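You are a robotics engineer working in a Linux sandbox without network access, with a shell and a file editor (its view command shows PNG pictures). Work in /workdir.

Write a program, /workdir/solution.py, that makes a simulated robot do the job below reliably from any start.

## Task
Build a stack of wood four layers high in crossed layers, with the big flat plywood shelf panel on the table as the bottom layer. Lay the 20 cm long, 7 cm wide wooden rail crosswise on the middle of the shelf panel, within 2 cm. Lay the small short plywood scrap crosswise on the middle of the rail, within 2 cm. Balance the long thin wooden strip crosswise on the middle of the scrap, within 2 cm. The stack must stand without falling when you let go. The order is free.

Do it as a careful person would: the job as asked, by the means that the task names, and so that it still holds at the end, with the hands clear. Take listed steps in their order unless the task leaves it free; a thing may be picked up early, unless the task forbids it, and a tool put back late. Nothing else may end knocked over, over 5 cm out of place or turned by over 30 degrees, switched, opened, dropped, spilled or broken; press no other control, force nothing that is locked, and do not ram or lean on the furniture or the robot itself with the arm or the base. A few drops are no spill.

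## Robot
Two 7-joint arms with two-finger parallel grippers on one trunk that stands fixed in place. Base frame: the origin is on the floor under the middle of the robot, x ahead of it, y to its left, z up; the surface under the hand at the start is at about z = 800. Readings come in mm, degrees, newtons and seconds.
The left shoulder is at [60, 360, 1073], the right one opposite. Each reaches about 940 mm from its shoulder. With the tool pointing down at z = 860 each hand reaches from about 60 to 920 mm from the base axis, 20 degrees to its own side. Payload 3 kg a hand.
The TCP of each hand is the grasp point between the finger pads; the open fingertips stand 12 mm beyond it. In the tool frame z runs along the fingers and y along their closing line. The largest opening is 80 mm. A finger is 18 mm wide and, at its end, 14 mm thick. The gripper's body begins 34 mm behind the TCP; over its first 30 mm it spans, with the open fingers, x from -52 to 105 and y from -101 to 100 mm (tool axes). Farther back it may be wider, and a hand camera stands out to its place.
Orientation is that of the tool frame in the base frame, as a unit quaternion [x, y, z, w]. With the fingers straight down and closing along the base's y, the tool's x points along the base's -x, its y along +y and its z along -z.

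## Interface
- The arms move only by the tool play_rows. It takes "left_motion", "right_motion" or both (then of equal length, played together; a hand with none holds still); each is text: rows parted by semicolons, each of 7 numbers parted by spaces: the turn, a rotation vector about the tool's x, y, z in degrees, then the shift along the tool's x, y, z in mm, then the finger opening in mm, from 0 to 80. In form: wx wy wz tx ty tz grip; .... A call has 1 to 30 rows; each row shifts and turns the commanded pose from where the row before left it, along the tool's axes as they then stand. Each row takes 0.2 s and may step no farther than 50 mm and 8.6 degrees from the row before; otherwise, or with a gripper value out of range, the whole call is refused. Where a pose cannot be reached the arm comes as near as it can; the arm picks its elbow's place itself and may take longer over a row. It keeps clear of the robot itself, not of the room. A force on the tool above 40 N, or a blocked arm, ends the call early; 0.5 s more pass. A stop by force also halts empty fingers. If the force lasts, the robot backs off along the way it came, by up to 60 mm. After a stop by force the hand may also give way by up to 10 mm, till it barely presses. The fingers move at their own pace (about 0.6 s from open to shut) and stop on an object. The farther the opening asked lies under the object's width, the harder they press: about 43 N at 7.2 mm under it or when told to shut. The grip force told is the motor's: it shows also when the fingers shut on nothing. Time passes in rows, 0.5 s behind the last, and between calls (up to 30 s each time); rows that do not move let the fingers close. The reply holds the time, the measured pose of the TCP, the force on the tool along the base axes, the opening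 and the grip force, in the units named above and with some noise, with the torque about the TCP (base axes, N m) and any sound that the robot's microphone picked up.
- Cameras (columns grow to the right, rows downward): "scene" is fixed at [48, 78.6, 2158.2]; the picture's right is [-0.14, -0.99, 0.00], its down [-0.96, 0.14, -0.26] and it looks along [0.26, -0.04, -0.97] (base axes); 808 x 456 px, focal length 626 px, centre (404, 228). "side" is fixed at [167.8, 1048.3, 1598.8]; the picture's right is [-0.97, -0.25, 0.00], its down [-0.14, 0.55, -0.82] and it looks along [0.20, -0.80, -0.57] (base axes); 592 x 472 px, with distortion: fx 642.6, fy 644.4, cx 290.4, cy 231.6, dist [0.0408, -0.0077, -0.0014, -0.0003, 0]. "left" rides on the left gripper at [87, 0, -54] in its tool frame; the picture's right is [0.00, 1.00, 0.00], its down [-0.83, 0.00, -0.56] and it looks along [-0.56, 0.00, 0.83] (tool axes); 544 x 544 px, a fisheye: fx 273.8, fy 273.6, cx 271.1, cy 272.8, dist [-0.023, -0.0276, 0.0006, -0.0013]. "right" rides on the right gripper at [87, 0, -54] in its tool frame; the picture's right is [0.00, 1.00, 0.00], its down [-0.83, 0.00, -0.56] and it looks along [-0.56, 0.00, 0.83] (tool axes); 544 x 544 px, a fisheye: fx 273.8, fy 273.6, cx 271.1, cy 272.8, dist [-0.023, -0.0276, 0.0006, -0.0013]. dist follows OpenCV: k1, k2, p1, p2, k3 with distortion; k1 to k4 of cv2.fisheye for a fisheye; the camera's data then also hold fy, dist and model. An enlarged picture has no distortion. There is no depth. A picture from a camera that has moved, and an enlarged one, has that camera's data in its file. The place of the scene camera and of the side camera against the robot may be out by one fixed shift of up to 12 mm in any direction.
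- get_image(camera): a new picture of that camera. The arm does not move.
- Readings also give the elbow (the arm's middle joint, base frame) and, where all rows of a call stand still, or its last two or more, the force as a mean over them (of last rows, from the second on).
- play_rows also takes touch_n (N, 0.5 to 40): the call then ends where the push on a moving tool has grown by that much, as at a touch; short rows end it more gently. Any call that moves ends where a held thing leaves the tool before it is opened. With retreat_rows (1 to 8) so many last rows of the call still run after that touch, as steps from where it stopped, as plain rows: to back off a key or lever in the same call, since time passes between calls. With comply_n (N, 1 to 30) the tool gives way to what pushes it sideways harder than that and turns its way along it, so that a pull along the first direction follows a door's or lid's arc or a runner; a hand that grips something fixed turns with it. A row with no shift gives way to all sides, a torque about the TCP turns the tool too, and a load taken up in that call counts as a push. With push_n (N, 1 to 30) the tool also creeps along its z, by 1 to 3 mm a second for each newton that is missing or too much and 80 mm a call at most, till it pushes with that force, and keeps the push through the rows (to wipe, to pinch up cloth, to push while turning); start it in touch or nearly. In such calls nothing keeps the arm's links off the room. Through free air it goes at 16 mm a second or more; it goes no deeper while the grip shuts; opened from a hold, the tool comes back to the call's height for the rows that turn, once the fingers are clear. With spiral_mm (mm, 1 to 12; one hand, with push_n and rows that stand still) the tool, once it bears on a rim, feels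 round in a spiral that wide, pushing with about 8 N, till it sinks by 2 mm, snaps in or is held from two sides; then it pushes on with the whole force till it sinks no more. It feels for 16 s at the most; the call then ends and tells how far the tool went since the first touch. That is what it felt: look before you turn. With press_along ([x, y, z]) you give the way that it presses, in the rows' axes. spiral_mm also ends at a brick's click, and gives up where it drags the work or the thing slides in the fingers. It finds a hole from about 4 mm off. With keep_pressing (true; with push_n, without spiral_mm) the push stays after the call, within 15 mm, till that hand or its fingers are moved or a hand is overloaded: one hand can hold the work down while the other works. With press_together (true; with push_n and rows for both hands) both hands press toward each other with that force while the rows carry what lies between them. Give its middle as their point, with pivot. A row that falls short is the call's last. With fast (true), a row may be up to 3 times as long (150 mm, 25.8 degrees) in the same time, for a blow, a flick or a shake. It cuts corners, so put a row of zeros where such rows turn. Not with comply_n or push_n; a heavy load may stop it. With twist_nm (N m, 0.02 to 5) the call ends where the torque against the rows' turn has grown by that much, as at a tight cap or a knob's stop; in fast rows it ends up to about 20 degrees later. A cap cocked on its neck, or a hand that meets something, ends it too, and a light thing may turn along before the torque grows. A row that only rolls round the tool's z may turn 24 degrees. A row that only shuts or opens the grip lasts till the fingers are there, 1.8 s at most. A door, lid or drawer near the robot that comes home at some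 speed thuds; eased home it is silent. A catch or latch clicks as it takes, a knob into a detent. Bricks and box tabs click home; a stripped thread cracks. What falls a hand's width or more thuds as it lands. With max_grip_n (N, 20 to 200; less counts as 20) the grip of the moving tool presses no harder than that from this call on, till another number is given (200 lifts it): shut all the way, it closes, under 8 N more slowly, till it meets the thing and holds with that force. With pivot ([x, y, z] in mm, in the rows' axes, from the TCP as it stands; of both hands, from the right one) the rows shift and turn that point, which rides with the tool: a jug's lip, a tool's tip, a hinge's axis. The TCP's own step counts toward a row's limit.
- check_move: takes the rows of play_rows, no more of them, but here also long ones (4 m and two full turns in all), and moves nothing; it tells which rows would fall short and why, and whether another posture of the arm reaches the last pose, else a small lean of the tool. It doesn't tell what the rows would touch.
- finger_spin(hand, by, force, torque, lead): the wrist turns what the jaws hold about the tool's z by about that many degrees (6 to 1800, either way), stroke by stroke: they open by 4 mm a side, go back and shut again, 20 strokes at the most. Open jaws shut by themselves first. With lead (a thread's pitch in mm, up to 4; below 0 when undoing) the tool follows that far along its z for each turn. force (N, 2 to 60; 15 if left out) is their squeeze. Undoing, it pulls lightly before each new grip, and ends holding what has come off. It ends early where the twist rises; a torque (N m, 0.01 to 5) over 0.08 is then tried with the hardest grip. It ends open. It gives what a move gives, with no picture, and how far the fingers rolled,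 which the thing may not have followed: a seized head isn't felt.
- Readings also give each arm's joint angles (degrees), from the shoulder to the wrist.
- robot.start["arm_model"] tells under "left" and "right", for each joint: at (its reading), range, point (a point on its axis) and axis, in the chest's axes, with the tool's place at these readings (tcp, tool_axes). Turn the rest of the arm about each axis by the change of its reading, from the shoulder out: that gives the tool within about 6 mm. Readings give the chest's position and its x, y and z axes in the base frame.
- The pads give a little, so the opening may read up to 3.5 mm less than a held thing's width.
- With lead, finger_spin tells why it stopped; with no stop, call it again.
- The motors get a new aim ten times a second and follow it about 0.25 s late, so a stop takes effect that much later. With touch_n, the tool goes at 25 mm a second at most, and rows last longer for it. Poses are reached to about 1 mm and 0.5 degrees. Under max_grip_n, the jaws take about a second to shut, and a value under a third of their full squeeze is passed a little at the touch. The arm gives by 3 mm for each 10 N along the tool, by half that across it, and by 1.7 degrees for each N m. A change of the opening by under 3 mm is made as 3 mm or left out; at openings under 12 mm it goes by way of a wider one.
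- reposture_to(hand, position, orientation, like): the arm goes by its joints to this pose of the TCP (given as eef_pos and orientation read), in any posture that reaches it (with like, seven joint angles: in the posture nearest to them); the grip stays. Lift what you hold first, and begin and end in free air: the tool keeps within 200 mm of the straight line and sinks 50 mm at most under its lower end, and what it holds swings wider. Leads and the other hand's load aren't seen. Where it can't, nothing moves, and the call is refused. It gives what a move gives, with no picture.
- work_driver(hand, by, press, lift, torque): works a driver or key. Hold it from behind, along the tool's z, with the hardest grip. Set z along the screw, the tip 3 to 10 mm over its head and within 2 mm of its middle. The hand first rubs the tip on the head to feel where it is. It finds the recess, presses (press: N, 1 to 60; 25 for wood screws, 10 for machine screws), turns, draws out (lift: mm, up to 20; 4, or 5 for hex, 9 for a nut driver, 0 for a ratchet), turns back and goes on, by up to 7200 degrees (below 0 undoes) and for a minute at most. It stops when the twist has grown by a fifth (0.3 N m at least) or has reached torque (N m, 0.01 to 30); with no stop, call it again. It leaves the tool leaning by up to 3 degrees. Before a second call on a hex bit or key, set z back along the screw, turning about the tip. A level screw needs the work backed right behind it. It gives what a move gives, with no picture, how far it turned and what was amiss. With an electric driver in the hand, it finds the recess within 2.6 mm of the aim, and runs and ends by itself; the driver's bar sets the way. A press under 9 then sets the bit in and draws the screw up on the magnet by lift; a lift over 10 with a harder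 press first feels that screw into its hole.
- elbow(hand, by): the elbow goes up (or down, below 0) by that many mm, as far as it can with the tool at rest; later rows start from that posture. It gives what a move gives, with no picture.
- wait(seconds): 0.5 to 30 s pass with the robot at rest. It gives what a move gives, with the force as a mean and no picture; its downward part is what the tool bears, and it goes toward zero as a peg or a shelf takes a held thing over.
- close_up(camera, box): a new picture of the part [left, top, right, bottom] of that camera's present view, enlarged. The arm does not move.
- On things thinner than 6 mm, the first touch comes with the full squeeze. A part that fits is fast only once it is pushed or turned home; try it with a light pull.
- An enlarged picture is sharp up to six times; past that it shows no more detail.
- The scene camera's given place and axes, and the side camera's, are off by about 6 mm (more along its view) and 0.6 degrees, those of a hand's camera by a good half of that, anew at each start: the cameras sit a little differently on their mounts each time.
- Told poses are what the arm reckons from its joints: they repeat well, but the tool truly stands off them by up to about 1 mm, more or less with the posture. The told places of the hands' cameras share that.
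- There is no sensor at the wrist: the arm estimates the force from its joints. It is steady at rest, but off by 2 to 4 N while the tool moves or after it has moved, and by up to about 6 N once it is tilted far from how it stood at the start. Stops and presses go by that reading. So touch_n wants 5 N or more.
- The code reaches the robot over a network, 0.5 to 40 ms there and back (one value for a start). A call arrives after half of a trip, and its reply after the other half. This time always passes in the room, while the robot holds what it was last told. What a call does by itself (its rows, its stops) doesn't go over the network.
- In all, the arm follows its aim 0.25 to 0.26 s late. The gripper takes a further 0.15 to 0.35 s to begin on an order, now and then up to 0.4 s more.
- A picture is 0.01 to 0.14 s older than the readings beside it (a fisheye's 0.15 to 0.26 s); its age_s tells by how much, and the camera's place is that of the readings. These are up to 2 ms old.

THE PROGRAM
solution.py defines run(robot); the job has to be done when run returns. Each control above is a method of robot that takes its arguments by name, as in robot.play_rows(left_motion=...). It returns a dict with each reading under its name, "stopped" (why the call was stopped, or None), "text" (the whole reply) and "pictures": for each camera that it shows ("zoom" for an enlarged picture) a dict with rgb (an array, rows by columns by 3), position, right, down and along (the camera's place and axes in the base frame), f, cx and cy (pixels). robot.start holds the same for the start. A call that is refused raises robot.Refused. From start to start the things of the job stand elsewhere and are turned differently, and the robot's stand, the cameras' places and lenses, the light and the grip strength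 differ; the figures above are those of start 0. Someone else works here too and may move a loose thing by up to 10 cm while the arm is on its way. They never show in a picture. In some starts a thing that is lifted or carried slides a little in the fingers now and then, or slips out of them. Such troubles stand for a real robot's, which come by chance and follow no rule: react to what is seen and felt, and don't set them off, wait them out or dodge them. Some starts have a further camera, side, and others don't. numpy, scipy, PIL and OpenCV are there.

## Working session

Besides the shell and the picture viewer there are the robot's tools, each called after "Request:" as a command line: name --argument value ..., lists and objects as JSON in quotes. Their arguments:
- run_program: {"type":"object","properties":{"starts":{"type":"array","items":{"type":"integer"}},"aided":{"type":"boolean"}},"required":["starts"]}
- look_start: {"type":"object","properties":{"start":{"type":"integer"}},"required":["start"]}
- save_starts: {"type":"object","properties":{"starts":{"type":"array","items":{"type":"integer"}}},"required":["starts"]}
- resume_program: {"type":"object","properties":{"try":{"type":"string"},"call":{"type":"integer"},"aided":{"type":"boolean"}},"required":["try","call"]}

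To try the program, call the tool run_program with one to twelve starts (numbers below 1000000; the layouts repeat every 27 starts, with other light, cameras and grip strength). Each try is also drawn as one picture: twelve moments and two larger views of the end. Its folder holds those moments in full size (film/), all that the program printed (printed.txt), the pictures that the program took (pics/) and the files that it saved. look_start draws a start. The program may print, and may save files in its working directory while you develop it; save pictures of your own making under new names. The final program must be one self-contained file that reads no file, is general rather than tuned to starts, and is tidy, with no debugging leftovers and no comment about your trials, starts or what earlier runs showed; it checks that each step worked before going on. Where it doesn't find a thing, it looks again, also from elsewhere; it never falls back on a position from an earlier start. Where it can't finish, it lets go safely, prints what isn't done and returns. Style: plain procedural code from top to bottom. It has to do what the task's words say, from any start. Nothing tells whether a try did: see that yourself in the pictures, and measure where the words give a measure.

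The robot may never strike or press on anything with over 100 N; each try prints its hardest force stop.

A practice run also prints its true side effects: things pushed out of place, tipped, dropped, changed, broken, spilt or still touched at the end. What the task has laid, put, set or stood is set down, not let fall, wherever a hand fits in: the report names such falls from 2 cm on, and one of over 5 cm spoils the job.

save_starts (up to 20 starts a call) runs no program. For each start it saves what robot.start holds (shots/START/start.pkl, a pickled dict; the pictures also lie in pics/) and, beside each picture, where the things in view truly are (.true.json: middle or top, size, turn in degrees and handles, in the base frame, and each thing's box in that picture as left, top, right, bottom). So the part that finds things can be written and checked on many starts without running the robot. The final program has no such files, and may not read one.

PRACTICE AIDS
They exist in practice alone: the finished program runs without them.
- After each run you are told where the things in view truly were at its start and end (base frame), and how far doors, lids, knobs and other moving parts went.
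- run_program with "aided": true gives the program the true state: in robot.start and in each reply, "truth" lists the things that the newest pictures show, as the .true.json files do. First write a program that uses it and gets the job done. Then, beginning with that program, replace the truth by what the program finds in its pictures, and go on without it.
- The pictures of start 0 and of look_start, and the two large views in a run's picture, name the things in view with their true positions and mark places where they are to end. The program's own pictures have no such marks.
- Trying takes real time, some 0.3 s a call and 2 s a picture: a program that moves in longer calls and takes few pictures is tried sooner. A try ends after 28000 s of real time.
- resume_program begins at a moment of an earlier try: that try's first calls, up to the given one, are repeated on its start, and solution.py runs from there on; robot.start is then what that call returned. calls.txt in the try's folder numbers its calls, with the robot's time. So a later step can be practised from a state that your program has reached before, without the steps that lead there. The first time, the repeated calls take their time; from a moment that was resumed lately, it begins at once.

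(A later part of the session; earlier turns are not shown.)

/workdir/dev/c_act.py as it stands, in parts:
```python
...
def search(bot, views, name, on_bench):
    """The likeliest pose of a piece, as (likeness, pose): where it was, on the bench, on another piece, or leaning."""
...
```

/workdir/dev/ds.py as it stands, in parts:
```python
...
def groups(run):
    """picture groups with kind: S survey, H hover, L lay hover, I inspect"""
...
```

Request:
run_program --starts '[25,156,21,166,179,2]' --aided true

```text
start 25: the program ran to its end; ended at 258 s after 137 calls; force stops 0; side effects: none; picture: runs/031_start25/film.png
truly, at the start (base frame, mm): fir rail middle [485.0, 298.0, 809.0], turned -180.0 degrees; plywood shelf panel middle [360.0, -170.0, 809.0], turned 90.0 degrees; plywood scrap middle [718.0, 362.0, 809.0], turned 180.0 degrees; fir trim strip middle [349.0, 361.0, 806.0], turned 180.0 degrees; beige impact driver square bit middle [677.0, 42.0, 1008.0], turned to 0.0 degrees (shut 0.0, open 360.0); brad nailer middle [556.0, 59.0, 966.0], turned 78.0 degrees; beige brad nailer trigger middle [550.0, 31.0, 960.0], slid to -0.0 (shut 0.0, open 7.0); beige impact driver direction switch middle [733.0, -61.0, 971.0], slid to 4.0 (shut -4.0, open 4.0); impact driver middle [738.0, -61.0, 942.0], turned 120.0 degrees; beige impact driver trigger middle [735.0, -57.0, 949.0], slid to -0.0 (shut 0.0, open 7.0); beige brad nailer depth dial middle [597.0, 149.0, 1068.0], turned to 90.0 degrees (shut 0.0, open 180.0); screw carton first flap middle [728.0, 147.0, 1030.0], turned to 55.0 degrees (shut 0.0, open 170.0); beige brad nailer safety tip middle [582.0, 182.0, 1058.0], slid to -0.0 (shut 0.0, open 7.0); pack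 two right latch middle [584.0, 1.0, 824.0], turned to -0.0 degrees (shut 0.0, open 8.0); glue bottle middle [645.0, -56.0, 817.0], turned -12.0 degrees; glue bottle cap middle [659.0, 10.0, 817.0], turned -12.0 degrees
truly, at the end (base frame, mm): fir rail middle [360.0, -170.0, 827.0], turned -180.0 degrees; plywood shelf panel middle [360.0, -170.0, 809.0], turned 90.0 degrees; plywood scrap middle [360.0, -170.0, 845.0], turned 90.0 degrees; fir trim strip middle [359.0, -169.0, 860.0], turned -180.0 degrees; beige brad nailer trigger middle [550.0, 31.0, 960.0], slid to -0.0 (shut 0.0, open 7.0); brad nailer middle [556.0, 59.0, 966.0], turned 78.0 degrees; pack two left latch middle [506.0, 17.0, 824.0], turned to -0.0 degrees (shut 0.0, open 8.0); battery pack middle [545.0, 9.0, 821.0], turned 78.0 degrees; pack two right latch middle [584.0, 1.0, 824.0], turned to -0.0 degrees (shut 0.0, open 8.0); beige brad nailer depth dial middle [597.0, 149.0, 1068.0], turned to 90.0 degrees (shut 0.0, open 180.0); beige impact driver square bit middle [677.0, 42.0, 1008.0], turned to 0.0 degrees (shut 0.0, open 360.0); glue bottle middle [645.0, -56.0, 817.0], turned -12.0 degrees; beige brad nailer safety tip middle [582.0, 182.0, 1058.0], slid to -0.0 (shut 0.0, open 7.0); tape measure middle [515.0, 165.0, 833.0], turned 160.0 degrees; beige impact driver direction switch middle [733.0, -61.0, 971.0], slid to 4.0 (shut -4.0, open 4.0); glue bottle cap middle [659.0, 10.0, 817.0], turned -12.0 degrees
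truly, parts that move: beige impact driver square bit turns from 0 (shut) to 360 (open) degrees: 0 at the start, 0 to 0 on the way, 0 at the end; beige brad nailer trigger slides from 0 (shut) to 7 (open) mm: -0 at the start, -0 to -0 on the way, -0 at the end; beige impact driver direction switch slides from -4 (shut) to 4 (open) mm: 4 at the start, 4 to 4 on the way, 4 at the end; beige impact driver trigger slides from 0 (shut) to 7 (open) mm: -0 at the start, -0 to -0 on the way, -0 at the end; beige brad nailer depth dial turns from 0 (shut) to 180 (open) degrees: 90 at the start, 90 to 90 on the way, 90 at the end; screw carton first flap turns from 0 (shut) to 170 (open) degrees: 55 at the start, 55 to 55 on the way, 55 at the end; beige brad nailer safety tip slides from 0 (shut) to 7 (open) mm: -0 at the start, -0 to -0 on the way, -0 at the end; pack two right latch turns from 0 (shut) to 8 (open) degrees: -0 at the start, -0 to -0 on the way, -0 at the end
REPOSTURE OFF 50 6.485943409240697 0.17320508075691377
REPOSTURE OFF 69 12.6 0.2449489742783271
REPOSTURE OFF 70 12.6 0.0
REPOSTURE OFF 71 12.6 0.0
REPOSTURE OFF 72 12.6 0.0
REPOSTURE OFF 73 12.6 0.0
REPOSTURE OFF 121 15.316018944224684 0.10000000000002274
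REPOSTURE OFF 122 15.316018944224684 0.0
REPOSTURE OFF 123 15.316018944224684 0.0
REPOSTURE OFF 124 15.316018944224684 0.0
REPOSTURE OFF 125 15.316018944224684 0.0
The stack stands.
calls 137 surveys 1 real 320

start 156: the program ran to its end; ended at 331 s after 208 calls; force stops 0; side effects: none; picture: runs/031_start156/film.png
truly, at the start (base frame, mm): fir rail middle [320.0, 160.0, 809.0], turned -180.0 degrees; plywood shelf panel middle [360.0, -170.0, 809.0], turned 90.0 degrees; plywood scrap middle [670.0, 311.0, 809.0], turned 180.0 degrees; fir trim strip middle [454.0, 349.0, 806.0], turned 180.0 degrees; brad nailer middle [556.0, 59.0, 966.0], turned 78.0 degrees; beige impact driver square bit middle [677.0, 42.0, 1008.0], turned to 0.0 degrees (shut 0.0, open 360.0); beige brad nailer trigger middle [550.0, 31.0, 960.0], slid to -0.0 (shut 0.0, open 7.0); impact driver middle [738.0, -61.0, 942.0], turned 120.0 degrees; beige impact driver trigger middle [735.0, -57.0, 949.0], slid to -0.0 (shut 0.0, open 7.0); beige brad nailer depth dial middle [597.0, 149.0, 1068.0], turned to 90.0 degrees (shut 0.0, open 180.0); beige brad nailer safety tip middle [582.0, 182.0, 1058.0], slid to -0.0 (shut 0.0, open 7.0); screw carton first flap middle [728.0, 147.0, 1030.0], turned to 55.0 degrees (shut 0.0, open 170.0); glue bottle middle [645.0, -56.0, 817.0], turned -12.0 degrees; battery pack middle [545.0, 9.0, 821.0], turned 78.0 degrees; pack two left latch middle [506.0, 17.0, 824.0], turned to -0.0 degrees (shut 0.0, open 8.0); screw carton lid middle [656.0, 217.0, 1035.0], turned to 147.1 degrees (shut 0.0, open 175.0)
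truly, at the end (base frame, mm): fir rail middle [362.0, -170.0, 827.0], turned 180.0 degrees; plywood shelf panel middle [360.0, -170.0, 809.0], turned 90.0 degrees; plywood scrap middle [361.0, -170.0, 845.0], turned 90.0 degrees; fir trim strip middle [362.0, -170.0, 860.0], turned 180.0 degrees; beige brad nailer trigger middle [550.0, 31.0, 960.0], slid to -0.0 (shut 0.0, open 7.0); brad nailer middle [556.0, 59.0, 966.0], turned 78.0 degrees; pack two left latch middle [506.0, 17.0, 824.0], turned to -0.0 degrees (shut 0.0, open 8.0); battery pack middle [545.0, 9.0, 821.0], turned 78.0 degrees; beige brad nailer depth dial middle [597.0, 149.0, 1068.0], turned to 90.0 degrees (shut 0.0, open 180.0); beige impact driver square bit middle [677.0, 42.0, 1008.0], turned to 0.0 degrees (shut 0.0, open 360.0); glue bottle middle [645.0, -56.0, 817.0], turned -12.0 degrees; beige brad nailer safety tip middle [582.0, 182.0, 1058.0], slid to -0.0 (shut 0.0, open 7.0); tape measure middle [515.0, 165.0, 833.0], turned 160.0 degrees; beige impact driver direction switch middle [733.0, -61.0, 971.0], slid to 4.0 (shut -4.0, open 4.0); glue bottle cap middle [659.0, 10.0, 817.0], turned -12.0 degrees; beige impact driver trigger middle [735.0, -57.0, 949.0], slid to -0.0 (shut 0.0, open 7.0)
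truly, parts that move: beige impact driver square bit turns from 0 (shut) to 360 (open) degrees: 0 at the start, 0 to 0 on the way, 0 at the end; beige brad nailer trigger slides from 0 (shut) to 7 (open) mm: -0 at the start, -0 to -0 on the way, -0 at the end; beige impact driver trigger slides from 0 (shut) to 7 (open) mm: -0 at the start, -0 to -0 on the way, -0 at the end; beige brad nailer depth dial turns from 0 (shut) to 180 (open) degrees: 90 at the start, 90 to 90 on the way, 90 at the end; beige brad nailer safety tip slides from 0 (shut) to 7 (open) mm: -0 at the start, -0 to -0 on the way, -0 at the end; screw carton first flap turns from 0 (shut) to 170 (open) degrees: 55 at the start, 55 to 55 on the way, 55 at the end; pack two left latch turns from 0 (shut) to 8 (open) degrees: -0 at the start, -0 to -0 on the way, -0 at the end; screw carton lid turns from 0 (shut) to 175 (open) degrees: 147.1 at the start, 147.1 to 147.1 on the way, 147.1 at the end
REPOSTURE OFF 33 5.1 0.14142135623734164
REPOSTURE OFF 47 15.951509500890563 0.19999999999999574
REPOSTURE OFF 48 15.96889903341091 0.09999999999990905
REPOSTURE OFF 49 15.96889903341091 0.0
REPOSTURE OFF 50 15.96889903341091 0.0
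REPOSTURE OFF 51 15.96889903341091 0.0
REPOSTURE OFF 53 15.96889903341091 0.0
REPOSTURE OFF 54 15.96889903341091 0.0
REPOSTURE OFF 55 15.96889903341091 0.0
REPOSTURE OFF 56 15.96889903341091 0.0
REPOSTURE OFF 57 15.96889903341091 0.0
REPOSTURE OFF 59 7.363590830967411 0.360555127546406
REPOSTURE OFF 63 8.1 0.10000000000002274
REPOSTURE OFF 64 8.1 0.09999999999999432
REPOSTURE OFF 65 8.1 0.09999999999999432
REPOSTURE OFF 66 8.1 0.09999999999999432
REPOSTURE OFF 67 8.1 0.09999999999999432
REPOSTURE OFF 71 6.3 0.17320508075677943
REPOSTURE OFF 72 6.3 0.09999999999999432
REPOSTURE OFF 73 6.3 0.09999999999999432
REPOSTURE OFF 74 6.3 0.0
REPOSTURE OFF 75 6.3 0.09999999999999432
REPOSTURE OFF 122 10.4 0.17320508075692712
REPOSTURE OFF 123 10.4 0.10000000000002274
REPOSTURE OFF 124 10.4 0.0
REPOSTURE OFF 125 10.4 0.0
REPOSTURE OFF 126 10.4 0.0
REPOSTURE OFF 152 6.472393926240137 0.1732050807569148
REPOSTURE OFF 168 17.745697108617073 0.2236067977500298
REPOSTURE OFF 169 17.745697108617073 0.0999999999999659
REPOSTURE OFF 170 17.745697108617073 0.0
REPOSTURE OFF 171 17.745697108617073 0.0
REPOSTURE OFF 172 17.745697108617073 0.0
REPOSTURE OFF 174 17.745697108617073 0.0999999999999659
REPOSTURE OFF 175 17.745697108617073 0.0999999999999659
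REPOSTURE OFF 176 17.745697108617073 0.0
REPOSTURE OFF 177 17.745697108617073 0.0
REPOSTURE OFF 178 17.745697108617073 0.0
REPOSTURE OFF 180 17.741762332903132 0.0
REPOSTURE OFF 181 17.741762332903132 0.0
REPOSTURE OFF 182 17.741762332903132 0.0
REPOSTURE OFF 183 17.741762332903132 0.0
REPOSTURE OFF 184 17.741762332903132 0.0
REPOSTURE OFF 188 6.668745213100566 0.14142135623726126
REPOSTURE OFF 191 15.401165680657307 0.1732050807569107
REPOSTURE OFF 192 15.41516382062813 0.09999999999999432
REPOSTURE OFF 193 15.41516382062813 0.0
REPOSTURE OFF 194 15.41516382062813 0.0
REPOSTURE OFF 195 15.41516382062813 0.0
The stack stands.
calls 208 surveys 2 real 402

start 21: the program ran to its end; ended at 215 s after 117 calls; force stops 0; side effects: none; picture: runs/031_start21/film.png
truly, at the start (base frame, mm): fir rail middle [320.0, 160.0, 809.0], turned -180.0 degrees; plywood shelf panel middle [360.0, -170.0, 809.0], turned 90.0 degrees; plywood scrap middle [670.0, 311.0, 809.0], turned -180.0 degrees; fir trim strip middle [454.0, 349.0, 806.0], turned -180.0 degrees; brad nailer middle [556.0, 60.0, 966.0], turned 78.0 degrees; beige brad nailer trigger middle [550.0, 32.0, 960.0], slid to -0.0 (shut 0.0, open 7.0); beige brad nailer depth dial middle [597.0, 149.0, 1068.0], turned to 90.0 degrees (shut 0.0, open 180.0); beige brad nailer safety tip middle [582.0, 182.0, 1058.0], slid to -0.0 (shut 0.0, open 7.0); beige impact driver square bit middle [677.0, 42.0, 1008.0], turned to 0.0 degrees (shut 0.0, open 360.0); pack two left latch middle [506.0, 17.0, 824.0], turned to -0.0 degrees (shut 0.0, open 8.0); battery pack middle [545.0, 9.0, 821.0], turned 78.0 degrees; pack two right latch middle [584.0, 1.0, 824.0], turned to -0.0 degrees (shut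 0.0, open 8.0); screw carton lid middle [656.0, 217.0, 1035.0], turned to 147.1 degrees (shut 0.0, open 175.0); tape measure middle [515.0, 165.0, 833.0], turned 160.0 degrees; screw carton first flap middle [728.0, 148.0, 1030.0], turned to 55.0 degrees (shut 0.0, open 170.0); impact driver middle [738.0, -61.0, 942.0], turned 121.0 degrees
truly, at the end (base frame, mm): fir rail middle [359.0, -170.0, 827.0], turned 180.0 degrees; plywood shelf panel middle [360.0, -170.0, 809.0], turned 90.0 degrees; plywood scrap middle [358.0, -170.0, 845.0], turned 90.0 degrees; fir trim strip middle [356.0, -171.0, 860.0], turned -180.0 degrees; beige brad nailer trigger middle [550.0, 32.0, 960.0], slid to -0.0 (shut 0.0, open 7.0); brad nailer middle [556.0, 60.0, 966.0], turned 78.0 degrees; pack two left latch middle [506.0, 17.0, 824.0], turned to -0.0 degrees (shut 0.0, open 8.0); battery pack middle [545.0, 9.0, 821.0], turned 78.0 degrees; pack two right latch middle [584.0, 1.0, 824.0], turned to -0.0 degrees (shut 0.0, open 8.0); beige brad nailer depth dial middle [597.0, 149.0, 1068.0], turned to 90.0 degrees (shut 0.0, open 180.0); beige impact driver square bit middle [677.0, 42.0, 1008.0], turned to 0.0 degrees (shut 0.0, open 360.0); glue bottle middle [645.0, -55.0, 817.0], turned -12.0 degrees; beige brad nailer safety tip middle [582.0, 182.0, 1058.0], slid to -0.0 (shut 0.0, open 7.0); tape measure middle [515.0, 165.0, 833.0], turned 160.0 degrees; beige impact driver direction switch middle [733.0, -61.0, 971.0], slid to 4.0 (shut -4.0, open 4.0); glue bottle cap middle [659.0, 11.0, 817.0], turned -12.0 degrees
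truly, parts that move: beige brad nailer trigger slides from 0 (shut) to 7 (open) mm: -0 at the start, -0 to -0 on the way, -0 at the end; beige brad nailer depth dial turns from 0 (shut) to 180 (open) degrees: 90 at the start, 90 to 90 on the way, 90 at the end; beige brad nailer safety tip slides from 0 (shut) to 7 (open) mm: -0 at the start, -0 to -0 on the way, -0 at the end; beige impact driver square bit turns from 0 (shut) to 360 (open) degrees: 0 at the start, 0 to 0 on the way, 0 at the end; pack two left latch turns from 0 (shut) to 8 (open) degrees: -0 at the start, -0 to -0 on the way, -0 at the end; pack two right latch turns from 0 (shut) to 8 (open) degrees: -0 at the start, -0 to -0 on the way, -0 at the end; screw carton lid turns from 0 (shut) to 175 (open) degrees: 147.1 at the start, 147.1 to 147.1 on the way, 147.1 at the end; screw carton first flap turns from 0 (shut) to 170 (open) degrees: 55 at the start, 55 to 55 on the way, 55 at the end
The stack stands.
calls 117 surveys 1 real 263

start 166: the program ran to its end; ended at 215 s after 117 calls; force stops 0; side effects: none; picture: runs/031_start166/film.png
truly, at the start (base frame, mm): fir rail middle [426.0, 297.0, 809.0], turned -180.0 degrees; plywood shelf panel middle [372.0, -119.0, 809.0], turned 89.0 degrees; plywood scrap middle [716.0, 356.0, 809.0], turned -180.0 degrees; fir trim strip middle [457.0, 233.0, 806.0], turned -180.0 degrees; brad nailer middle [606.0, 60.0, 966.0], turned 78.0 degrees; beige brad nailer trigger middle [600.0, 32.0, 960.0], slid to -0.0 (shut 0.0, open 7.0); beige brad nailer depth dial middle [647.0, 149.0, 1068.0], turned to 90.0 degrees (shut 0.0, open 180.0); beige brad nailer safety tip middle [632.0, 182.0, 1058.0], slid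 to -0.0 (shut 0.0, open 7.0); beige impact driver square bit middle [727.0, 42.0, 1008.0], turned to 0.0 degrees (shut 0.0, open 360.0); pack two left latch middle [556.0, 17.0, 824.0], turned to -0.0 degrees (shut 0.0, open 8.0); battery pack middle [595.0, 9.0, 821.0], turned 78.0 degrees; tape measure middle [565.0, 165.0, 833.0], turned 160.0 degrees; screw carton lid middle [706.0, 217.0, 1035.0], turned to 147.1 degrees (shut 0.0, open 175.0); screw carton first flap middle [778.0, 148.0, 1030.0], turned to 55.0 degrees (shut 0.0, open 170.0); impact driver middle [788.0, -61.0, 942.0], turned 121.0 degrees; glue bottle cap middle [709.0, 11.0, 817.0], turned -12.0 degrees
truly, at the end (base frame, mm): fir rail middle [372.0, -118.0, 827.0], turned 178.0 degrees; plywood shelf panel middle [372.0, -119.0, 809.0], turned 89.0 degrees; plywood scrap middle [372.0, -118.0, 845.0], turned 89.0 degrees; fir trim strip middle [371.0, -118.0, 860.0], turned 179.0 degrees; brad nailer middle [606.0, 60.0, 966.0], turned 78.0 degrees; beige brad nailer trigger middle [600.0, 32.0, 960.0], slid to -0.0 (shut 0.0, open 7.0); pack two left latch middle [556.0, 17.0, 824.0], turned to -0.0 degrees (shut 0.0, open 8.0); battery pack middle [595.0, 9.0, 821.0], turned 78.0 degrees; beige brad nailer depth dial middle [647.0, 149.0, 1068.0], turned to 90.0 degrees (shut 0.0, open 180.0); beige brad nailer safety tip middle [632.0, 182.0, 1058.0], slid to -0.0 (shut 0.0, open 7.0); tape measure middle [565.0, 165.0, 833.0], turned 160.0 degrees; beige impact driver square bit middle [727.0, 42.0, 1008.0], turned to 0.0 degrees (shut 0.0, open 360.0); glue bottle middle [695.0, -55.0, 817.0], turned -12.0 degrees; glue bottle cap middle [709.0, 11.0, 817.0], turned -12.0 degrees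; beige impact driver trigger middle [786.0, -56.0, 949.0], slid to -0.0 (shut 0.0, open 7.0); screw carton lid middle [706.0, 217.0, 1035.0], turned to 147.1 degrees (shut 0.0, open 175.0)
truly, parts that move: beige brad nailer trigger slides from 0 (shut) to 7 (open) mm: -0 at the start, -0 to -0 on the way, -0 at the end; beige brad nailer depth dial turns from 0 (shut) to 180 (open) degrees: 90 at the start, 90 to 90 on the way, 90 at the end; beige brad nailer safety tip slides from 0 (shut) to 7 (open) mm: -0 at the start, -0 to -0 on the way, -0 at the end; beige impact driver square bit turns from 0 (shut) to 360 (open) degrees: 0 at the start, 0 to 0 on the way, 0 at the end; pack two left latch turns from 0 (shut) to 8 (open) degrees: -0 at the start, -0 to -0 on the way, -0 at the end; screw carton lid turns from 0 (shut) to 175 (open) degrees: 147.1 at the start, 147.1 to 147.1 on the way, 147.1 at the end; screw carton first flap turns from 0 (shut) to 170 (open) degrees: 55 at the start, 55 to 55 on the way, 55 at the end; screw carton second flap turns from 0 (shut) to 170 (open) degrees: 36 at the start, 36 to 36 on the way, 36 at the end
REPOSTURE OFF 12 5.339038439703767 0.3741657386773819
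REPOSTURE OFF 66 17.81711589114773 0.22360679774997896
REPOSTURE OFF 67 17.716165078308183 0.0
REPOSTURE OFF 68 17.716165078308183 0.0
REPOSTURE OFF 69 17.716165078308183 0.0
REPOSTURE OFF 70 17.716165078308183 0.0
The stack stands.
calls 117 surveys 1 real 260

start 179: the program ran to its end; ended at 212 s after 111 calls; force stops 0; side effects: none; picture: runs/031_start179/film.png
truly, at the start (base frame, mm): fir rail middle [311.0, 138.0, 809.0], turned -180.0 degrees; plywood shelf panel middle [360.0, -170.0, 809.0], turned 90.0 degrees; plywood scrap middle [571.0, 265.0, 809.0], turned 180.0 degrees; fir trim strip middle [416.0, 356.0, 806.0], turned 180.0 degrees; brad nailer middle [556.0, 59.0, 966.0], turned 78.0 degrees; beige brad nailer trigger middle [550.0, 31.0, 960.0], slid to -0.0 (shut 0.0, open 7.0); pack two left latch middle [506.0, 17.0, 824.0], turned to -0.0 degrees (shut 0.0, open 8.0); battery pack middle [545.0, 9.0, 821.0], turned 78.0 degrees; beige brad nailer depth dial middle [597.0, 149.0, 1068.0], turned to 90.0 degrees (shut 0.0, open 180.0); screw carton lid middle [656.0, 217.0, 1035.0], turned to 147.1 degrees (shut 0.0, open 175.0); beige brad nailer safety tip middle [582.0, 182.0, 1058.0], slid to -0.0 (shut 0.0, open 7.0); pack two right latch middle [584.0, 1.0, 824.0], turned to -0.0 degrees (shut 0.0, open 8.0); beige impact driver square bit middle [677.0, 42.0, 1008.0], turned to 0.0 degrees (shut 0.0, open 360.0); tape measure middle [515.0, 165.0, 833.0], turned 160.0 degrees; screw carton second flap middle [749.0, 243.0, 1023.0], turned to 36.0 degrees (shut 0.0, open 170.0); glue bottle middle [645.0, -56.0, 817.0], turned -12.0 degrees
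truly, at the end (base frame, mm): fir rail middle [359.0, -169.0, 827.0], turned 180.0 degrees; plywood shelf panel middle [360.0, -170.0, 809.0], turned 90.0 degrees; plywood scrap middle [359.0, -169.0, 845.0], turned 90.0 degrees; fir trim strip middle [358.0, -169.0, 860.0], turned 180.0 degrees; beige brad nailer trigger middle [550.0, 31.0, 960.0], slid to -0.0 (shut 0.0, open 7.0); brad nailer middle [556.0, 59.0, 966.0], turned 78.0 degrees; pack two left latch middle [506.0, 17.0, 824.0], turned to -0.0 degrees (shut 0.0, open 8.0); battery pack middle [545.0, 9.0, 821.0], turned 78.0 degrees; pack two right latch middle [584.0, 1.0, 824.0], turned to -0.0 degrees (shut 0.0, open 8.0); beige brad nailer depth dial middle [597.0, 149.0, 1068.0], turned to 90.0 degrees (shut 0.0, open 180.0); beige impact driver square bit middle [677.0, 42.0, 1008.0], turned to 0.0 degrees (shut 0.0, open 360.0); glue bottle middle [645.0, -56.0, 817.0], turned -12.0 degrees; beige brad nailer safety tip middle [582.0, 182.0, 1058.0], slid to -0.0 (shut 0.0, open 7.0); tape measure middle [515.0, 165.0, 833.0], turned 160.0 degrees; beige impact driver direction switch middle [733.0, -61.0, 971.0], slid to 4.0 (shut -4.0, open 4.0); glue bottle cap middle [659.0, 10.0, 817.0], turned -12.0 degrees
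truly, parts that move: beige brad nailer trigger slides from 0 (shut) to 7 (open) mm: -0 at the start, -0 to -0 on the way, -0 at the end; pack two left latch turns from 0 (shut) to 8 (open) degrees: -0 at the start, -0 to -0 on the way, -0 at the end; beige brad nailer depth dial turns from 0 (shut) to 180 (open) degrees: 90 at the start, 90 to 90 on the way, 90 at the end; screw carton lid turns from 0 (shut) to 175 (open) degrees: 147.1 at the start, 147.1 to 147.1 on the way, 147.1 at the end; beige brad nailer safety tip slides from 0 (shut) to 7 (open) mm: -0 at the start, -0 to -0 on the way, -0 at the end; pack two right latch turns from 0 (shut) to 8 (open) degrees: -0 at the start, -0 to -0 on the way, -0 at the end; beige impact driver square bit turns from 0 (shut) to 360 (open) degrees: 0 at the start, 0 to 0 on the way, 0 at the end; screw carton second flap turns from 0 (shut) to 170 (open) degrees: 36 at the start, 36 to 36 on the way, 36 at the end
REPOSTURE OFF 11 6.33211243410987 0.5830951894845304
REPOSTURE OFF 73 8.172246849306582 0.22360679774999168
REPOSTURE OFF 90 7.805998728825699 0.22360679774997896
The stack stands.
calls 111 surveys 1 real 277

start 2: the program ran to its end; ended at 337 s after 202 calls; force stops 0; side effects: none; picture: runs/031_start2/film.png
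truly, at the start (base frame, mm): fir rail middle [413.0, 324.0, 809.0], turned -180.0 degrees; plywood shelf panel middle [410.0, -120.0, 809.0], turned 90.0 degrees; plywood scrap middle [639.0, 304.0, 809.0], turned -180.0 degrees; fir trim strip middle [522.0, 417.0, 806.0], turned -180.0 degrees; brad nailer middle [606.0, 110.0, 966.0], turned 78.0 degrees; beige brad nailer trigger middle [600.0, 82.0, 960.0], slid to -0.0 (shut 0.0, open 7.0); beige brad nailer depth dial middle [647.0, 199.0, 1068.0], turned to 90.0 degrees (shut 0.0, open 180.0); beige brad nailer safety tip middle [632.0, 232.0, 1058.0], slid to -0.0 (shut 0.0, open 7.0); pack two left latch middle [556.0, 67.0, 824.0], turned to -0.0 degrees (shut 0.0, open 8.0); beige impact driver square bit middle [727.0, 92.0, 1008.0], turned to 0.0 degrees (shut 0.0, open 360.0); battery pack middle [595.0, 59.0, 821.0], turned 78.0 degrees; tape measure middle [565.0, 215.0, 833.0], turned 160.0 degrees; beige impact driver trigger middle [786.0, -6.0, 949.0], slid to -0.0 (shut 0.0, open 7.0); impact driver middle [788.0, -11.0, 942.0], turned 121.0 degrees; glue bottle middle [695.0, -5.0, 817.0], turned -12.0 degrees; screw carton lid middle [706.0, 267.0, 1035.0], turned to 147.1 degrees (shut 0.0, open 175.0)
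truly, at the end (base frame, mm): fir rail middle [410.0, -121.0, 827.0], turned 180.0 degrees; plywood shelf panel middle [410.0, -120.0, 809.0], turned 90.0 degrees; plywood scrap middle [410.0, -122.0, 845.0], turned 90.0 degrees; fir trim strip middle [410.0, -123.0, 860.0], turned 180.0 degrees; beige brad nailer trigger middle [600.0, 82.0, 960.0], slid to -0.0 (shut 0.0, open 7.0); brad nailer middle [606.0, 110.0, 966.0], turned 78.0 degrees; pack two left latch middle [556.0, 67.0, 824.0], turned to -0.0 degrees (shut 0.0, open 8.0); battery pack middle [595.0, 59.0, 821.0], turned 78.0 degrees; beige brad nailer depth dial middle [647.0, 199.0, 1068.0], turned to 90.0 degrees (shut 0.0, open 180.0); beige impact driver square bit middle [727.0, 92.0, 1008.0], turned to 0.0 degrees (shut 0.0, open 360.0); glue bottle middle [695.0, -5.0, 817.0], turned -12.0 degrees; beige brad nailer safety tip middle [632.0, 232.0, 1058.0], slid to -0.0 (shut 0.0, open 7.0); tape measure middle [565.0, 215.0, 833.0], turned 160.0 degrees; beige impact driver direction switch middle [783.0, -11.0, 971.0], slid to 4.0 (shut -4.0, open 4.0); glue bottle cap middle [709.0, 61.0, 817.0], turned -12.0 degrees; beige impact driver trigger middle [786.0, -6.0, 949.0], slid to -0.0 (shut 0.0, open 7.0)
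truly, parts that move: beige brad nailer trigger slides from 0 (shut) to 7 (open) mm: -0 at the start, -0 to -0 on the way, -0 at the end; beige brad nailer depth dial turns from 0 (shut) to 180 (open) degrees: 90 at the start, 90 to 90 on the way, 90 at the end; beige brad nailer safety tip slides from 0 (shut) to 7 (open) mm: -0 at the start, -0 to -0 on the way, -0 at the end; pack two left latch turns from 0 (shut) to 8 (open) degrees: -0 at the start, -0 to -0 on the way, -0 at the end; beige impact driver square bit turns from 0 (shut) to 360 (open) degrees: 0 at the start, 0 to 0 on the way, 0 at the end; beige impact driver trigger slides from 0 (shut) to 7 (open) mm: -0 at the start, -0 to -0 on the way, -0 at the end; screw carton lid turns from 0 (shut) to 175 (open) degrees: 147.1 at the start, 147.1 to 147.1 on the way, 147.1 at the end; screw carton first flap turns from 0 (shut) to 170 (open) degrees: 55 at the start, 55 to 55 on the way, 55 at the end
REPOSTURE OFF 35 5.7 0.0
REPOSTURE OFF 36 5.7 0.0
REPOSTURE OFF 37 5.7 0.0
REPOSTURE OFF 38 5.7 0.0
REPOSTURE OFF 39 5.7 0.0
REPOSTURE OFF 60 6.699580918455695 0.28284271247461046
REPOSTURE OFF 66 10.7 0.14142135623724117
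REPOSTURE OFF 67 10.7 0.0
REPOSTURE OFF 68 10.7 0.0
REPOSTURE OFF 69 10.7 0.0
REPOSTURE OFF 70 10.7 0.0
REPOSTURE OFF 74 10.463523708479356 0.19999999999998863
REPOSTURE OFF 75 10.463099099562083 0.0
REPOSTURE OFF 76 10.463099099562083 0.0
REPOSTURE OFF 77 10.463099099562083 0.0
REPOSTURE OFF 78 10.463099099562083 0.0
REPOSTURE OFF 80 10.463099099562083 0.0
REPOSTURE OFF 81 10.463099099562083 0.0
REPOSTURE OFF 82 10.463099099562083 0.0
REPOSTURE OFF 83 10.463099099562083 0.0
REPOSTURE OFF 84 10.463099099562083 0.0
REPOSTURE OFF 90 9.8 0.17320508075699276
REPOSTURE OFF 91 9.8 0.0
REPOSTURE OFF 92 9.8 0.0
REPOSTURE OFF 93 9.8 0.0
REPOSTURE OFF 94 9.8 0.0
REPOSTURE OFF 106 10.4 0.0
REPOSTURE OFF 107 10.4 0.0
REPOSTURE OFF 108 10.4 0.0
REPOSTURE OFF 109 10.4 0.0
REPOSTURE OFF 110 10.4 0.0
REPOSTURE OFF 130 8.192040467154659 0.2449489742783503
REPOSTURE OFF 131 8.1 0.10000000000002274
REPOSTURE OFF 132 8.1 0.10000000000002274
REPOSTURE OFF 133 8.1 0.0
REPOSTURE OFF 134 8.1 0.14142135623732158
REPOSTURE OFF 159 6.087498966257961 0.10000000000002274
REPOSTURE OFF 160 6.087498966257961 0.0
REPOSTURE OFF 161 6.087498966257961 0.0
REPOSTURE OFF 162 6.087498966257961 0.0
REPOSTURE OFF 163 6.087498966257961 0.0
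The stack stands.
calls 202 surveys 2 real 406
```

```bash
cd /workdir/dev && cat > t21.py <<'E'
import re,glob,sys,numpy as np
for f in sorted(glob.glob('/workdir/runs/%s_*/log.txt'%sys.argv[1])):
    L=open(f).read().split('\n'); prev=None; last=None; off=None
    print(f)
    for l in L:
        m=re.search(r'like off (\S+) moved (\S+) took (\S+)',l)
        if m: off=m.groups(); continue
        m=re.search(r'^\[(\d+)\]\s+\. (\w+) .*?\[([^\]]*)\].* elb (\d+) q \[([^\]]*)\]',l)
        if not m: continue
        q=np.array(m.group(5).split(),int)
        if m.group(2)=='reposture_to':
            if last is None or (q!=last).any() and (np.abs(q-last).max()>1):
                print('  ',m.group(1),prev,'->',q,'elb',pe,'->',m.group(4),off, 'NOTHING' if np.abs(q-prev).max()<2 else '')
            last=q
        else: last=None
        prev=q; pe=m.group(4)
E
python t21.py 031 | cut -c1-150
```

```text
/workdir/runs/031_start156/log.txt
   10 [  7  -8  35 105   5  82  61] -> [ 25  -7  18 105   2  82  63] elb 24 -> 12 ('0.6', '0.5', '1.3') 
   30 [  3 -12  12 136   1  59 -30] -> [ 14 -12   3 136  -1  59 -28] elb 14 -> 3 ('2.7', '0.3', '1.0') 
   33 [ 21  -8  18 165  15  30  24] -> [ 32  -8   5 165  11  29  27] elb 15 -> 5 ('5.1', '0.1', '1.2') 
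   47 [30  0 16 98  0 83 65] -> [30  0 16 98  0 83 65] elb 1 -> 1 ('16.0', '0.2', '1.1') NOTHING
   59 [ 32  -5  18 102   1  82  69] -> [ 42  -5   8 102   0  82  70] elb 8 -> 3 ('7.4', '0.4', '1.2') 
   63 [42  5  8 91 -1 84 70] -> [42  5  8 91 -1 84 70] elb 3 -> 3 ('8.1', '0.1', '2.1') NOTHING
   71 [24  6 -6 90  1 84 30] -> [24  6 -6 90  1 84 30] elb 3 -> 3 ('6.3', '0.2', '0.9') NOTHING
   77 [12 15 -4 78  1 88 18] -> [12 15 -4 78  1 88 18] elb 4 -> 4 ('4.4', '0.2', '0.9') NOTHING
   98 [  3 -13  15 151   4  47  -9] -> [ 17 -12   1 151  -1  47  -6] elb 19 -> 1 ('0.7', '0.2', '1.2') 
   106 [ 30   9  16 144   6  32  40] -> [ 46   9   1 144  11  33  37] elb 15 -> 1 ('1.3', '0.5', '1.1') 
   120 [ 38  -7 -14 149  17  35 -28] -> [ 24  -7   1 149  20  36 -30] elb 8 -> 2 ('1.3', '0.3', '1.2') 
   122 [ 15   2 -10 139  28  44 -64] -> [ 15   2 -10 139  28  44 -64] elb 2 -> 2 ('10.4', '0.2', '1.1') NOTHING
   128 [ 14  11 -10 133  34  35 -70] -> [  4  10   0 134  32  34 -68] elb 11 -> 2 ('0.2', '0.5', '1.0') 
   138 [ 10  17  -7 133  26  20 -43] -> [  4  17  -1 133  21  19 -40] elb 15 -> 4 ('1.1', '0.8', '1.0') 
   140 [ 16  20 -13 130  10  26  -6] -> [  2  19   0 130   0  26   1] elb 25 -> 0 ('0.7', '0.4', '1.1') 
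   147 [ -4  13   8 142   1  21 -26] -> [  4  13   0 142   6  21 -30] elb 11 -> 1 ('0.3', '0.2', '1.0') 
   149 [  0   6   7 152   9  19 -58] -> [  7   6   1 152  11  19 -59] elb 5 -> 1 ('1.4', '0.3', '0.9') 
   152 [ 25   3  23 154  10  20 -72] -> [ 36   3  12 154  12  21 -73] elb 7 -> 3 ('6.5', '0.2', '1.2') 
   166 [ 54 -10 -21 150  -2  43  35] -> [ 36  -9  -2 150   3  43  32] elb 20 -> 2 ('1.5', '0.5', '1.2') 
   168 [ 20   2 -18 152   2  34   0] -> [ 20   2 -18 152   2  34   0] elb 4 -> 4 ('17.7', '0.2', '1.2') NOTHING
   180 [ 20   2 -18 152   1  34   0] -> [ 20   2 -18 152   1  34   0] elb 4 -> 4 ('17.7', '0.0', '1.2') NOTHING
   188 [ 20   3 -18 152   2  33  -1] -> [  9   3  -7 152   1  32   0] elb 6 -> 2 ('6.7', '0.1', '2.1') 
   191 [ 30   2  15 156  19  23  66] -> [ 30   2  15 156  19  23  66] elb 2 -> 2 ('15.4', '0.2', '1.3') NOTHING
   197 [ 34  14  17 137   6  33  61] -> [ 50  13   2 136  13  34  57] elb 23 -> 2 ('1.3', '0.2', '1.1') 
/workdir/runs/031_start166/log.txt
   11 [  2  -9  40 105   6  82  60] -> [ 16  -8  26 105   3  82  62] elb 30 -> 18 ('3.8', '0.6', '1.3') 
   12 [ 16  -8  26 105   3  82  62] -> [ 29  -7  14 105   2  82  63] elb 18 -> 9 ('5.3', '0.4', '1.1') 
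   49 [  31   17   17  135   -2   32 -128] -> [  46   16    3  135    6   32 -133] elb 28 -> 4 ('1.4', '0.2', '1.1') 
   64 [ 59  -4 -23 145  -7  38  37] -> [ 45  -4 -10 145  -5  38  36] elb 10 -> 4 ('4.1', '0.2', '1.5') 
   66 [ 35   2 -18 146 -10  29  19] -> [ 35   2 -18 146 -10  30  19] elb 3 -> 3 ('17.8', '0.2', '1.1') NOTHING
   72 [ 27  13 -17 136   3  25  -2] -> [ 11  12  -2 136  -5  25   4] elb 23 -> 2 ('0.5', '0.5', '1.1') 
   81 [ -6  23   8 126   3  22 -30] -> [  2  23   1 126  10  22 -34] elb 18 -> 3 ('1.7', '0.2', '1.0') 
   83 [ -6  18  12 134  11  22 -62] -> [  5  18   1 133  19  23 -68] elb 21 -> 1 ('1.2', '0.5', '1.0') 
   85 [  2  10   8 146  22  23 -90] -> [  8  10   2 146  24  23 -91] elb 6 -> 1 ('2.0', '0.4', '0.9') 
/workdir/runs/031_start179/log.txt
   10 [  0  -9  41 105   6  82  60] -> [ 18  -8  25 105   3  82  62] elb 31 -> 17 ('0.9', '0.3', '1.4') 
   11 [ 18  -8  25 105   3  82  62] -> [ 30  -7  14 105   2  82  63] elb 17 -> 8 ('6.3', '0.6', '1.2') 
   24 [ 22  -6 -25 104  -3  82 -93] -> [  4  -6  -8 104  -1  82 -95] elb 14 -> 4 ('0.3', '0.6', '1.3') 
   32 [  8 -22  16 154   6  52 -10] -> [ 23 -21   1 154  -1  52  -5] elb 34 -> 2 ('0.9', '0.1', '1.2') 
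   39 [ 29  -5  13 164  14  28  28] -> [ 36  -5   5 164  13  28  29] elb 7 -> 3 ('4.7', '0.1', '1.0') 
   54 [ 25  -6 -14 156 -18  26  56] -> [ 13  -6  -2 156 -15  26  54] elb 10 -> 2 ('1.5', '0.5', '1.2') 
   64 [  0  16   6 135  -6  24  14] -> [  4  16   2 135  -3  24  12] elb 10 -> 3 ('2.1', '0.4', '0.9') 
   73 [ 20   5  21 153   6  18 -49] -> [ 29   4  12 153   8  18 -51] elb 10 -> 5 ('8.2', '0.2', '1.0') 
   76 [ 46  25  14 118  -6  33 -26] -> [ 60  24   0 118   5  33 -34] elb 32 -> 1 ('0.8', '0.8', '1.1') 
   88 [ 62 -14 -28 153  -6  42  40] -> [ 44 -12  -9 153   1  42  35] elb 36 -> 11 ('1.4', '0.5', '1.3') 
   90 [ 28  -4 -28 159  -3  32   3] -> [ 18  -4 -18 159  -2  32   2] elb 11 -> 7 ('7.8', '0.2', '1.3') 
   91 [ 18  -4 -18 159  -2  32   2] -> [  5  -4  -4 159   0  32   1] elb 7 -> 2 ('4.3', '0.1', '1.2') 
   99 [ 30   5  22 152  15  25  66] -> [ 47   5   5 152  18  25  64] elb 11 -> 1 ('0.6', '0.3', '1.4') 
/workdir/runs/031_start2/log.txt
   11 [ 12  -8  31 105   4  82  62] -> [ 26  -7  18 105   2  82  64] elb 21 -> 11 ('4.0', '0.3', '1.2') 
   29 [ -6  22  15  68  -5  91 -82] -> [  2  21   4  68  -1  91 -84] elb 16 -> 5 ('4.0', '0.7', '19.1') 
   35 [  1   9   6  92  -1  79 -98] -> [  1   9   6  92  -1  79 -98] elb 4 -> 4 ('5.7', '0.0', '0.8') NOTHING
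   47 [-11 -31  30 160  20  50   2] -> [  3 -28  14 160  10  48  10] elb 84 -> 39 ('1.2', '0.2', '1.2') 
   58 [  0 -27  25 122  12  83  32] -> [ 18 -24  12 122   5  82  38] elb 70 -> 30 ('1.3', '0.2', '1.2') 
   60 [ 20  -5  24 103   2  82  63] -> [ 32  -5  13 103   1  82  64] elb 10 -> 5 ('6.7', '0.3', '1.2') 
   66 [39  0 11 97  0 83 69] -> [39  0 11 97  0 83 69] elb 1 -> 1 ('10.7', '0.1', '2.1') NOTHING
   74 [ 19  -2 -10  99  -1  82  19] -> [ 19  -2 -10  99  -1  82  19] elb 2 -> 2 ('10.5', '0.2', '1.1') NOTHING
   90 [ 18   2 -10  95   0  83 -16] -> [ 18   2 -10  95   0  83 -16] elb 1 -> 1 ('9.8', '0.2', '1.0') NOTHING
   96 [ 14   7 -11  88   2  84 -54] -> [  5   7  -2  89   0  84 -54] elb 5 -> 1 ('1.9', '0.3', '1.1') 
   106 [  8  -4  10 159   5  32  10] -> [  8  -4  10 159   5  32  10] elb 4 -> 4 ('10.4', '0.0', '1.0') NOTHING
   117 [ 20  11  19 142   2  34  35] -> [ 36  10   4 142   8  34  32] elb 21 -> 4 ('0.7', '0.7', '1.2') 
   130 [ 30  -1  -8 142   0  47   2] -> [ 30  -1  -8 142   0  47   2] elb 1 -> 1 ('8.2', '0.2', '1.0') NOTHING
   136 [ 25   5 -12 139   1  43  -2] -> [ 16   5  -4 139   0  43  -1] elb 6 -> 2 ('3.7', '0.3', '1.1') 
   139 [ 10  20  -7 127  -6  24  10] -> [  4  20   0 127 -11  24  13] elb 13 -> 1 ('0.6', '0.5', '0.9') 
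   148 [ -3  22   5 126  -4  28   4] -> [  2  22   0 126   0  28   1] elb 9 -> 1 ('0.2', '0.5', '0.8') 
   155 [ -5  16   7 136   0  24 -26] -> [  2  16   0 136   5  24 -29] elb 12 -> 0 ('0.4', '0.1', '0.9') 
   157 [ -4  10   7 146   8  21 -58] -> [  1  10   2 146  10  21 -59] elb 7 -> 1 ('2.2', '0.2', '1.0') 
   159 [ -2   3   6 155  12  21 -87] -> [ -2   3   6 155  12  21 -87] elb 1 -> 1 ('6.1', '0.1', '0.8') NOTHING
   166 [  9   3  18 156  11  20 -80] -> [ 25   3   2 156  13  20 -81] elb 5 -> 0 ('1.7', '0.1', '1.0') 
   181 [ 46  -7 -22 148  -4  39  27] -> [ 33  -7  -9 148  -1  39  25] elb 16 -> 6 ('4.2', '0.5', '1.3') 
   183 [ 16  10 -22 144   7  27 -13] -> [ -1   9  -6 144   2  27  -9] elb 22 -> 5 ('0.6', '0.4', '1.1') 
   193 [ 38  23  17 117 -11  41  61] -> [ 52  22   2 118  -2  40  55] elb 33 -> 5 ('1.0', '0.2', '1.1') 
/workdir/runs/031_start21/log.txt
   10 [  4  -9  38 105   5  82  61] -> [ 19  -7  24 105   3  82  63] elb 28 -> 16 ('2.9', '0.2', '1.2') 
   13 [ 21 -12  26 110   5  82  65] -> [ 38 -11  11 110   2  82  68] elb 29 -> 12 ('2.1', '0.2', '1.2') 
   29 [  0  19   6  71  -2  90 -84] -> [  3  19   3  71  -1  90 -84] elb 7 -> 3 ('2.9', '0.1', '14.8') 
   35 [ 17  -9  22 165  16  30  24] -> [ 30  -8   8 165  12  30  27] elb 19 -> 7 ('3.8', '0.2', '1.2') 
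   55 [ 44 -11 -28 156   1  21 -22] -> [ 27 -10 -10 156   9  22 -28] elb 28 -> 9 ('1.0', '0.3', '1.2') 
   56 [ 27 -10 -10 156   9  22 -28] -> [ 21 -10  -3 156  12  22 -30] elb 9 -> 3 ('3.2', '0.1', '1.0') 
   58 [ 18   6 -13 139  31  29 -74] -> [  8   5  -4 139  30  28 -72] elb 9 -> 3 ('3.5', '0.2', '1.0') 
   68 [  8  17  -5 134  29  17 -46] -> [  4  17  -1 134  26  17 -44] elb 12 -> 5 ('1.2', '0.2', '0.9') 
   70 [ 20  19 -16 132  14  19  -8] -> [  5  18  -3 133   1  19   1] elb 33 -> 6 ('0.6', '0.3', '1.1') 
   77 [-10  14  13 142   8  16 -39] -> [  2  14   2 142  16  17 -45] elb 18 -> 1 ('2.1', '0.5', '1.1') 
   79 [ -6   8  12 148  22  20 -84] -> [  6   8   0 148  26  21 -87] elb 8 -> 2 ('0.3', '0.2', '1.0') 
   83 [  24    3   22  154   22   23 -107] -> [  37    3    8  154   24   24 -108] elb 5 -> 1 ('4.4', '0.2', '1.2') 
   96 [ 63 -10 -29 150  -4  43  37] -> [ 46  -9 -12 150   1  43  34] elb 28 -> 11 ('0.7', '0.7', '1.2') 
   98 [ 30   2 -28 152   2  34   0] -> [ 10   2  -8 152   1  34   1] elb 6 -> 2 ('3.1', '0.5', '1.2') 
   107 [ 35   8  17 143  10  33  58] -> [ 49   8   4 143  13  33  56] elb 13 -> 3 ('4.2', '0.1', '1.1') 
/workdir/runs/031_start25/log.txt
   10 [  1  -9  40 105   6  82  60] -> [ 19  -7  24 105   3  82  62] elb 31 -> 16 ('0.7', '0.4', '1.3') 
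   13 [ 21 -12  25 110   6  81  65] -> [ 38 -11  10 110   2  81  68] elb 29 -> 11 ('1.4', '0.4', '1.3') 
   50 [  35    9   18  147    5   26 -107] -> [  46    9    8  147    8   26 -110] elb 17 -> 6 ('6.5', '0.2', '1.1') 
   60 [ 81  24 -20  98   9  60  59] -> [66 23 -1 98  0 60 64] elb 32 -> 2 ('1.1', '0.4', '1.3') 
   67 [ 43 -13 -20 144 -29  58  32] -> [ 28 -12  -5 144 -26  56  29] elb 26 -> 5 ('1.6', '0.2', '1.2') 
   69 [ 21  -2 -13 142 -32  37  10] -> [ 21  -2 -13 142 -32  37  10] elb 4 -> 4 ('12.6', '0.2', '1.0') NOTHING
   75 [ 12  12 -14 133 -23  20 -19] -> [ -2  12   0 133 -30  21 -14] elb 15 -> 2 ('0.6', '0.4', '1.1') 
   85 [ -4  22   4 126  -4  28   3] -> [ -2  22   2 126  -2  28   2] elb 9 -> 3 ('1.8', '0.3', '0.8') 
   96 [ 29   8  17 146 -10  21  23] -> [ 45   8   2 147  -4  21  18] elb 16 -> 3 ('1.0', '0.4', '1.1') 
   98 [ 42  23  16 123  -7  32 -27] -> [ 56  22   4 123   3  32 -33] elb 34 -> 7 ('1.8', '0.3', '1.1') 
   111 [ 40 -14 -44 165 -15  42  11] -> [ 24 -11 -26 165  -8  42   6] elb 55 -> 28 ('1.6', '0.1', '1.2') 
   112 [ 24 -11 -26 165  -8  42   6] -> [  9 -10 -10 165  -3  41   2] elb 28 -> 11 ('2.0', '0.1', '1.2') 
   118 [  9  -8 -10 165  -2  39   1] -> [  4  -8  -4 165  -1  39   0] elb 9 -> 4 ('4.3', '0.1', '1.0') 
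   121 [ 24   2  15 148  14  43  27] -> [ 24   2  15 148  14  43  27] elb 3 -> 3 ('15.3', '0.1', '1.2') NOTHING
   127 [ 31  14  19 131  11  46  41] -> [ 46  14   4 130  16  48  38] elb 24 -> 4 ('1.0', '0.3', '1.2') 
```

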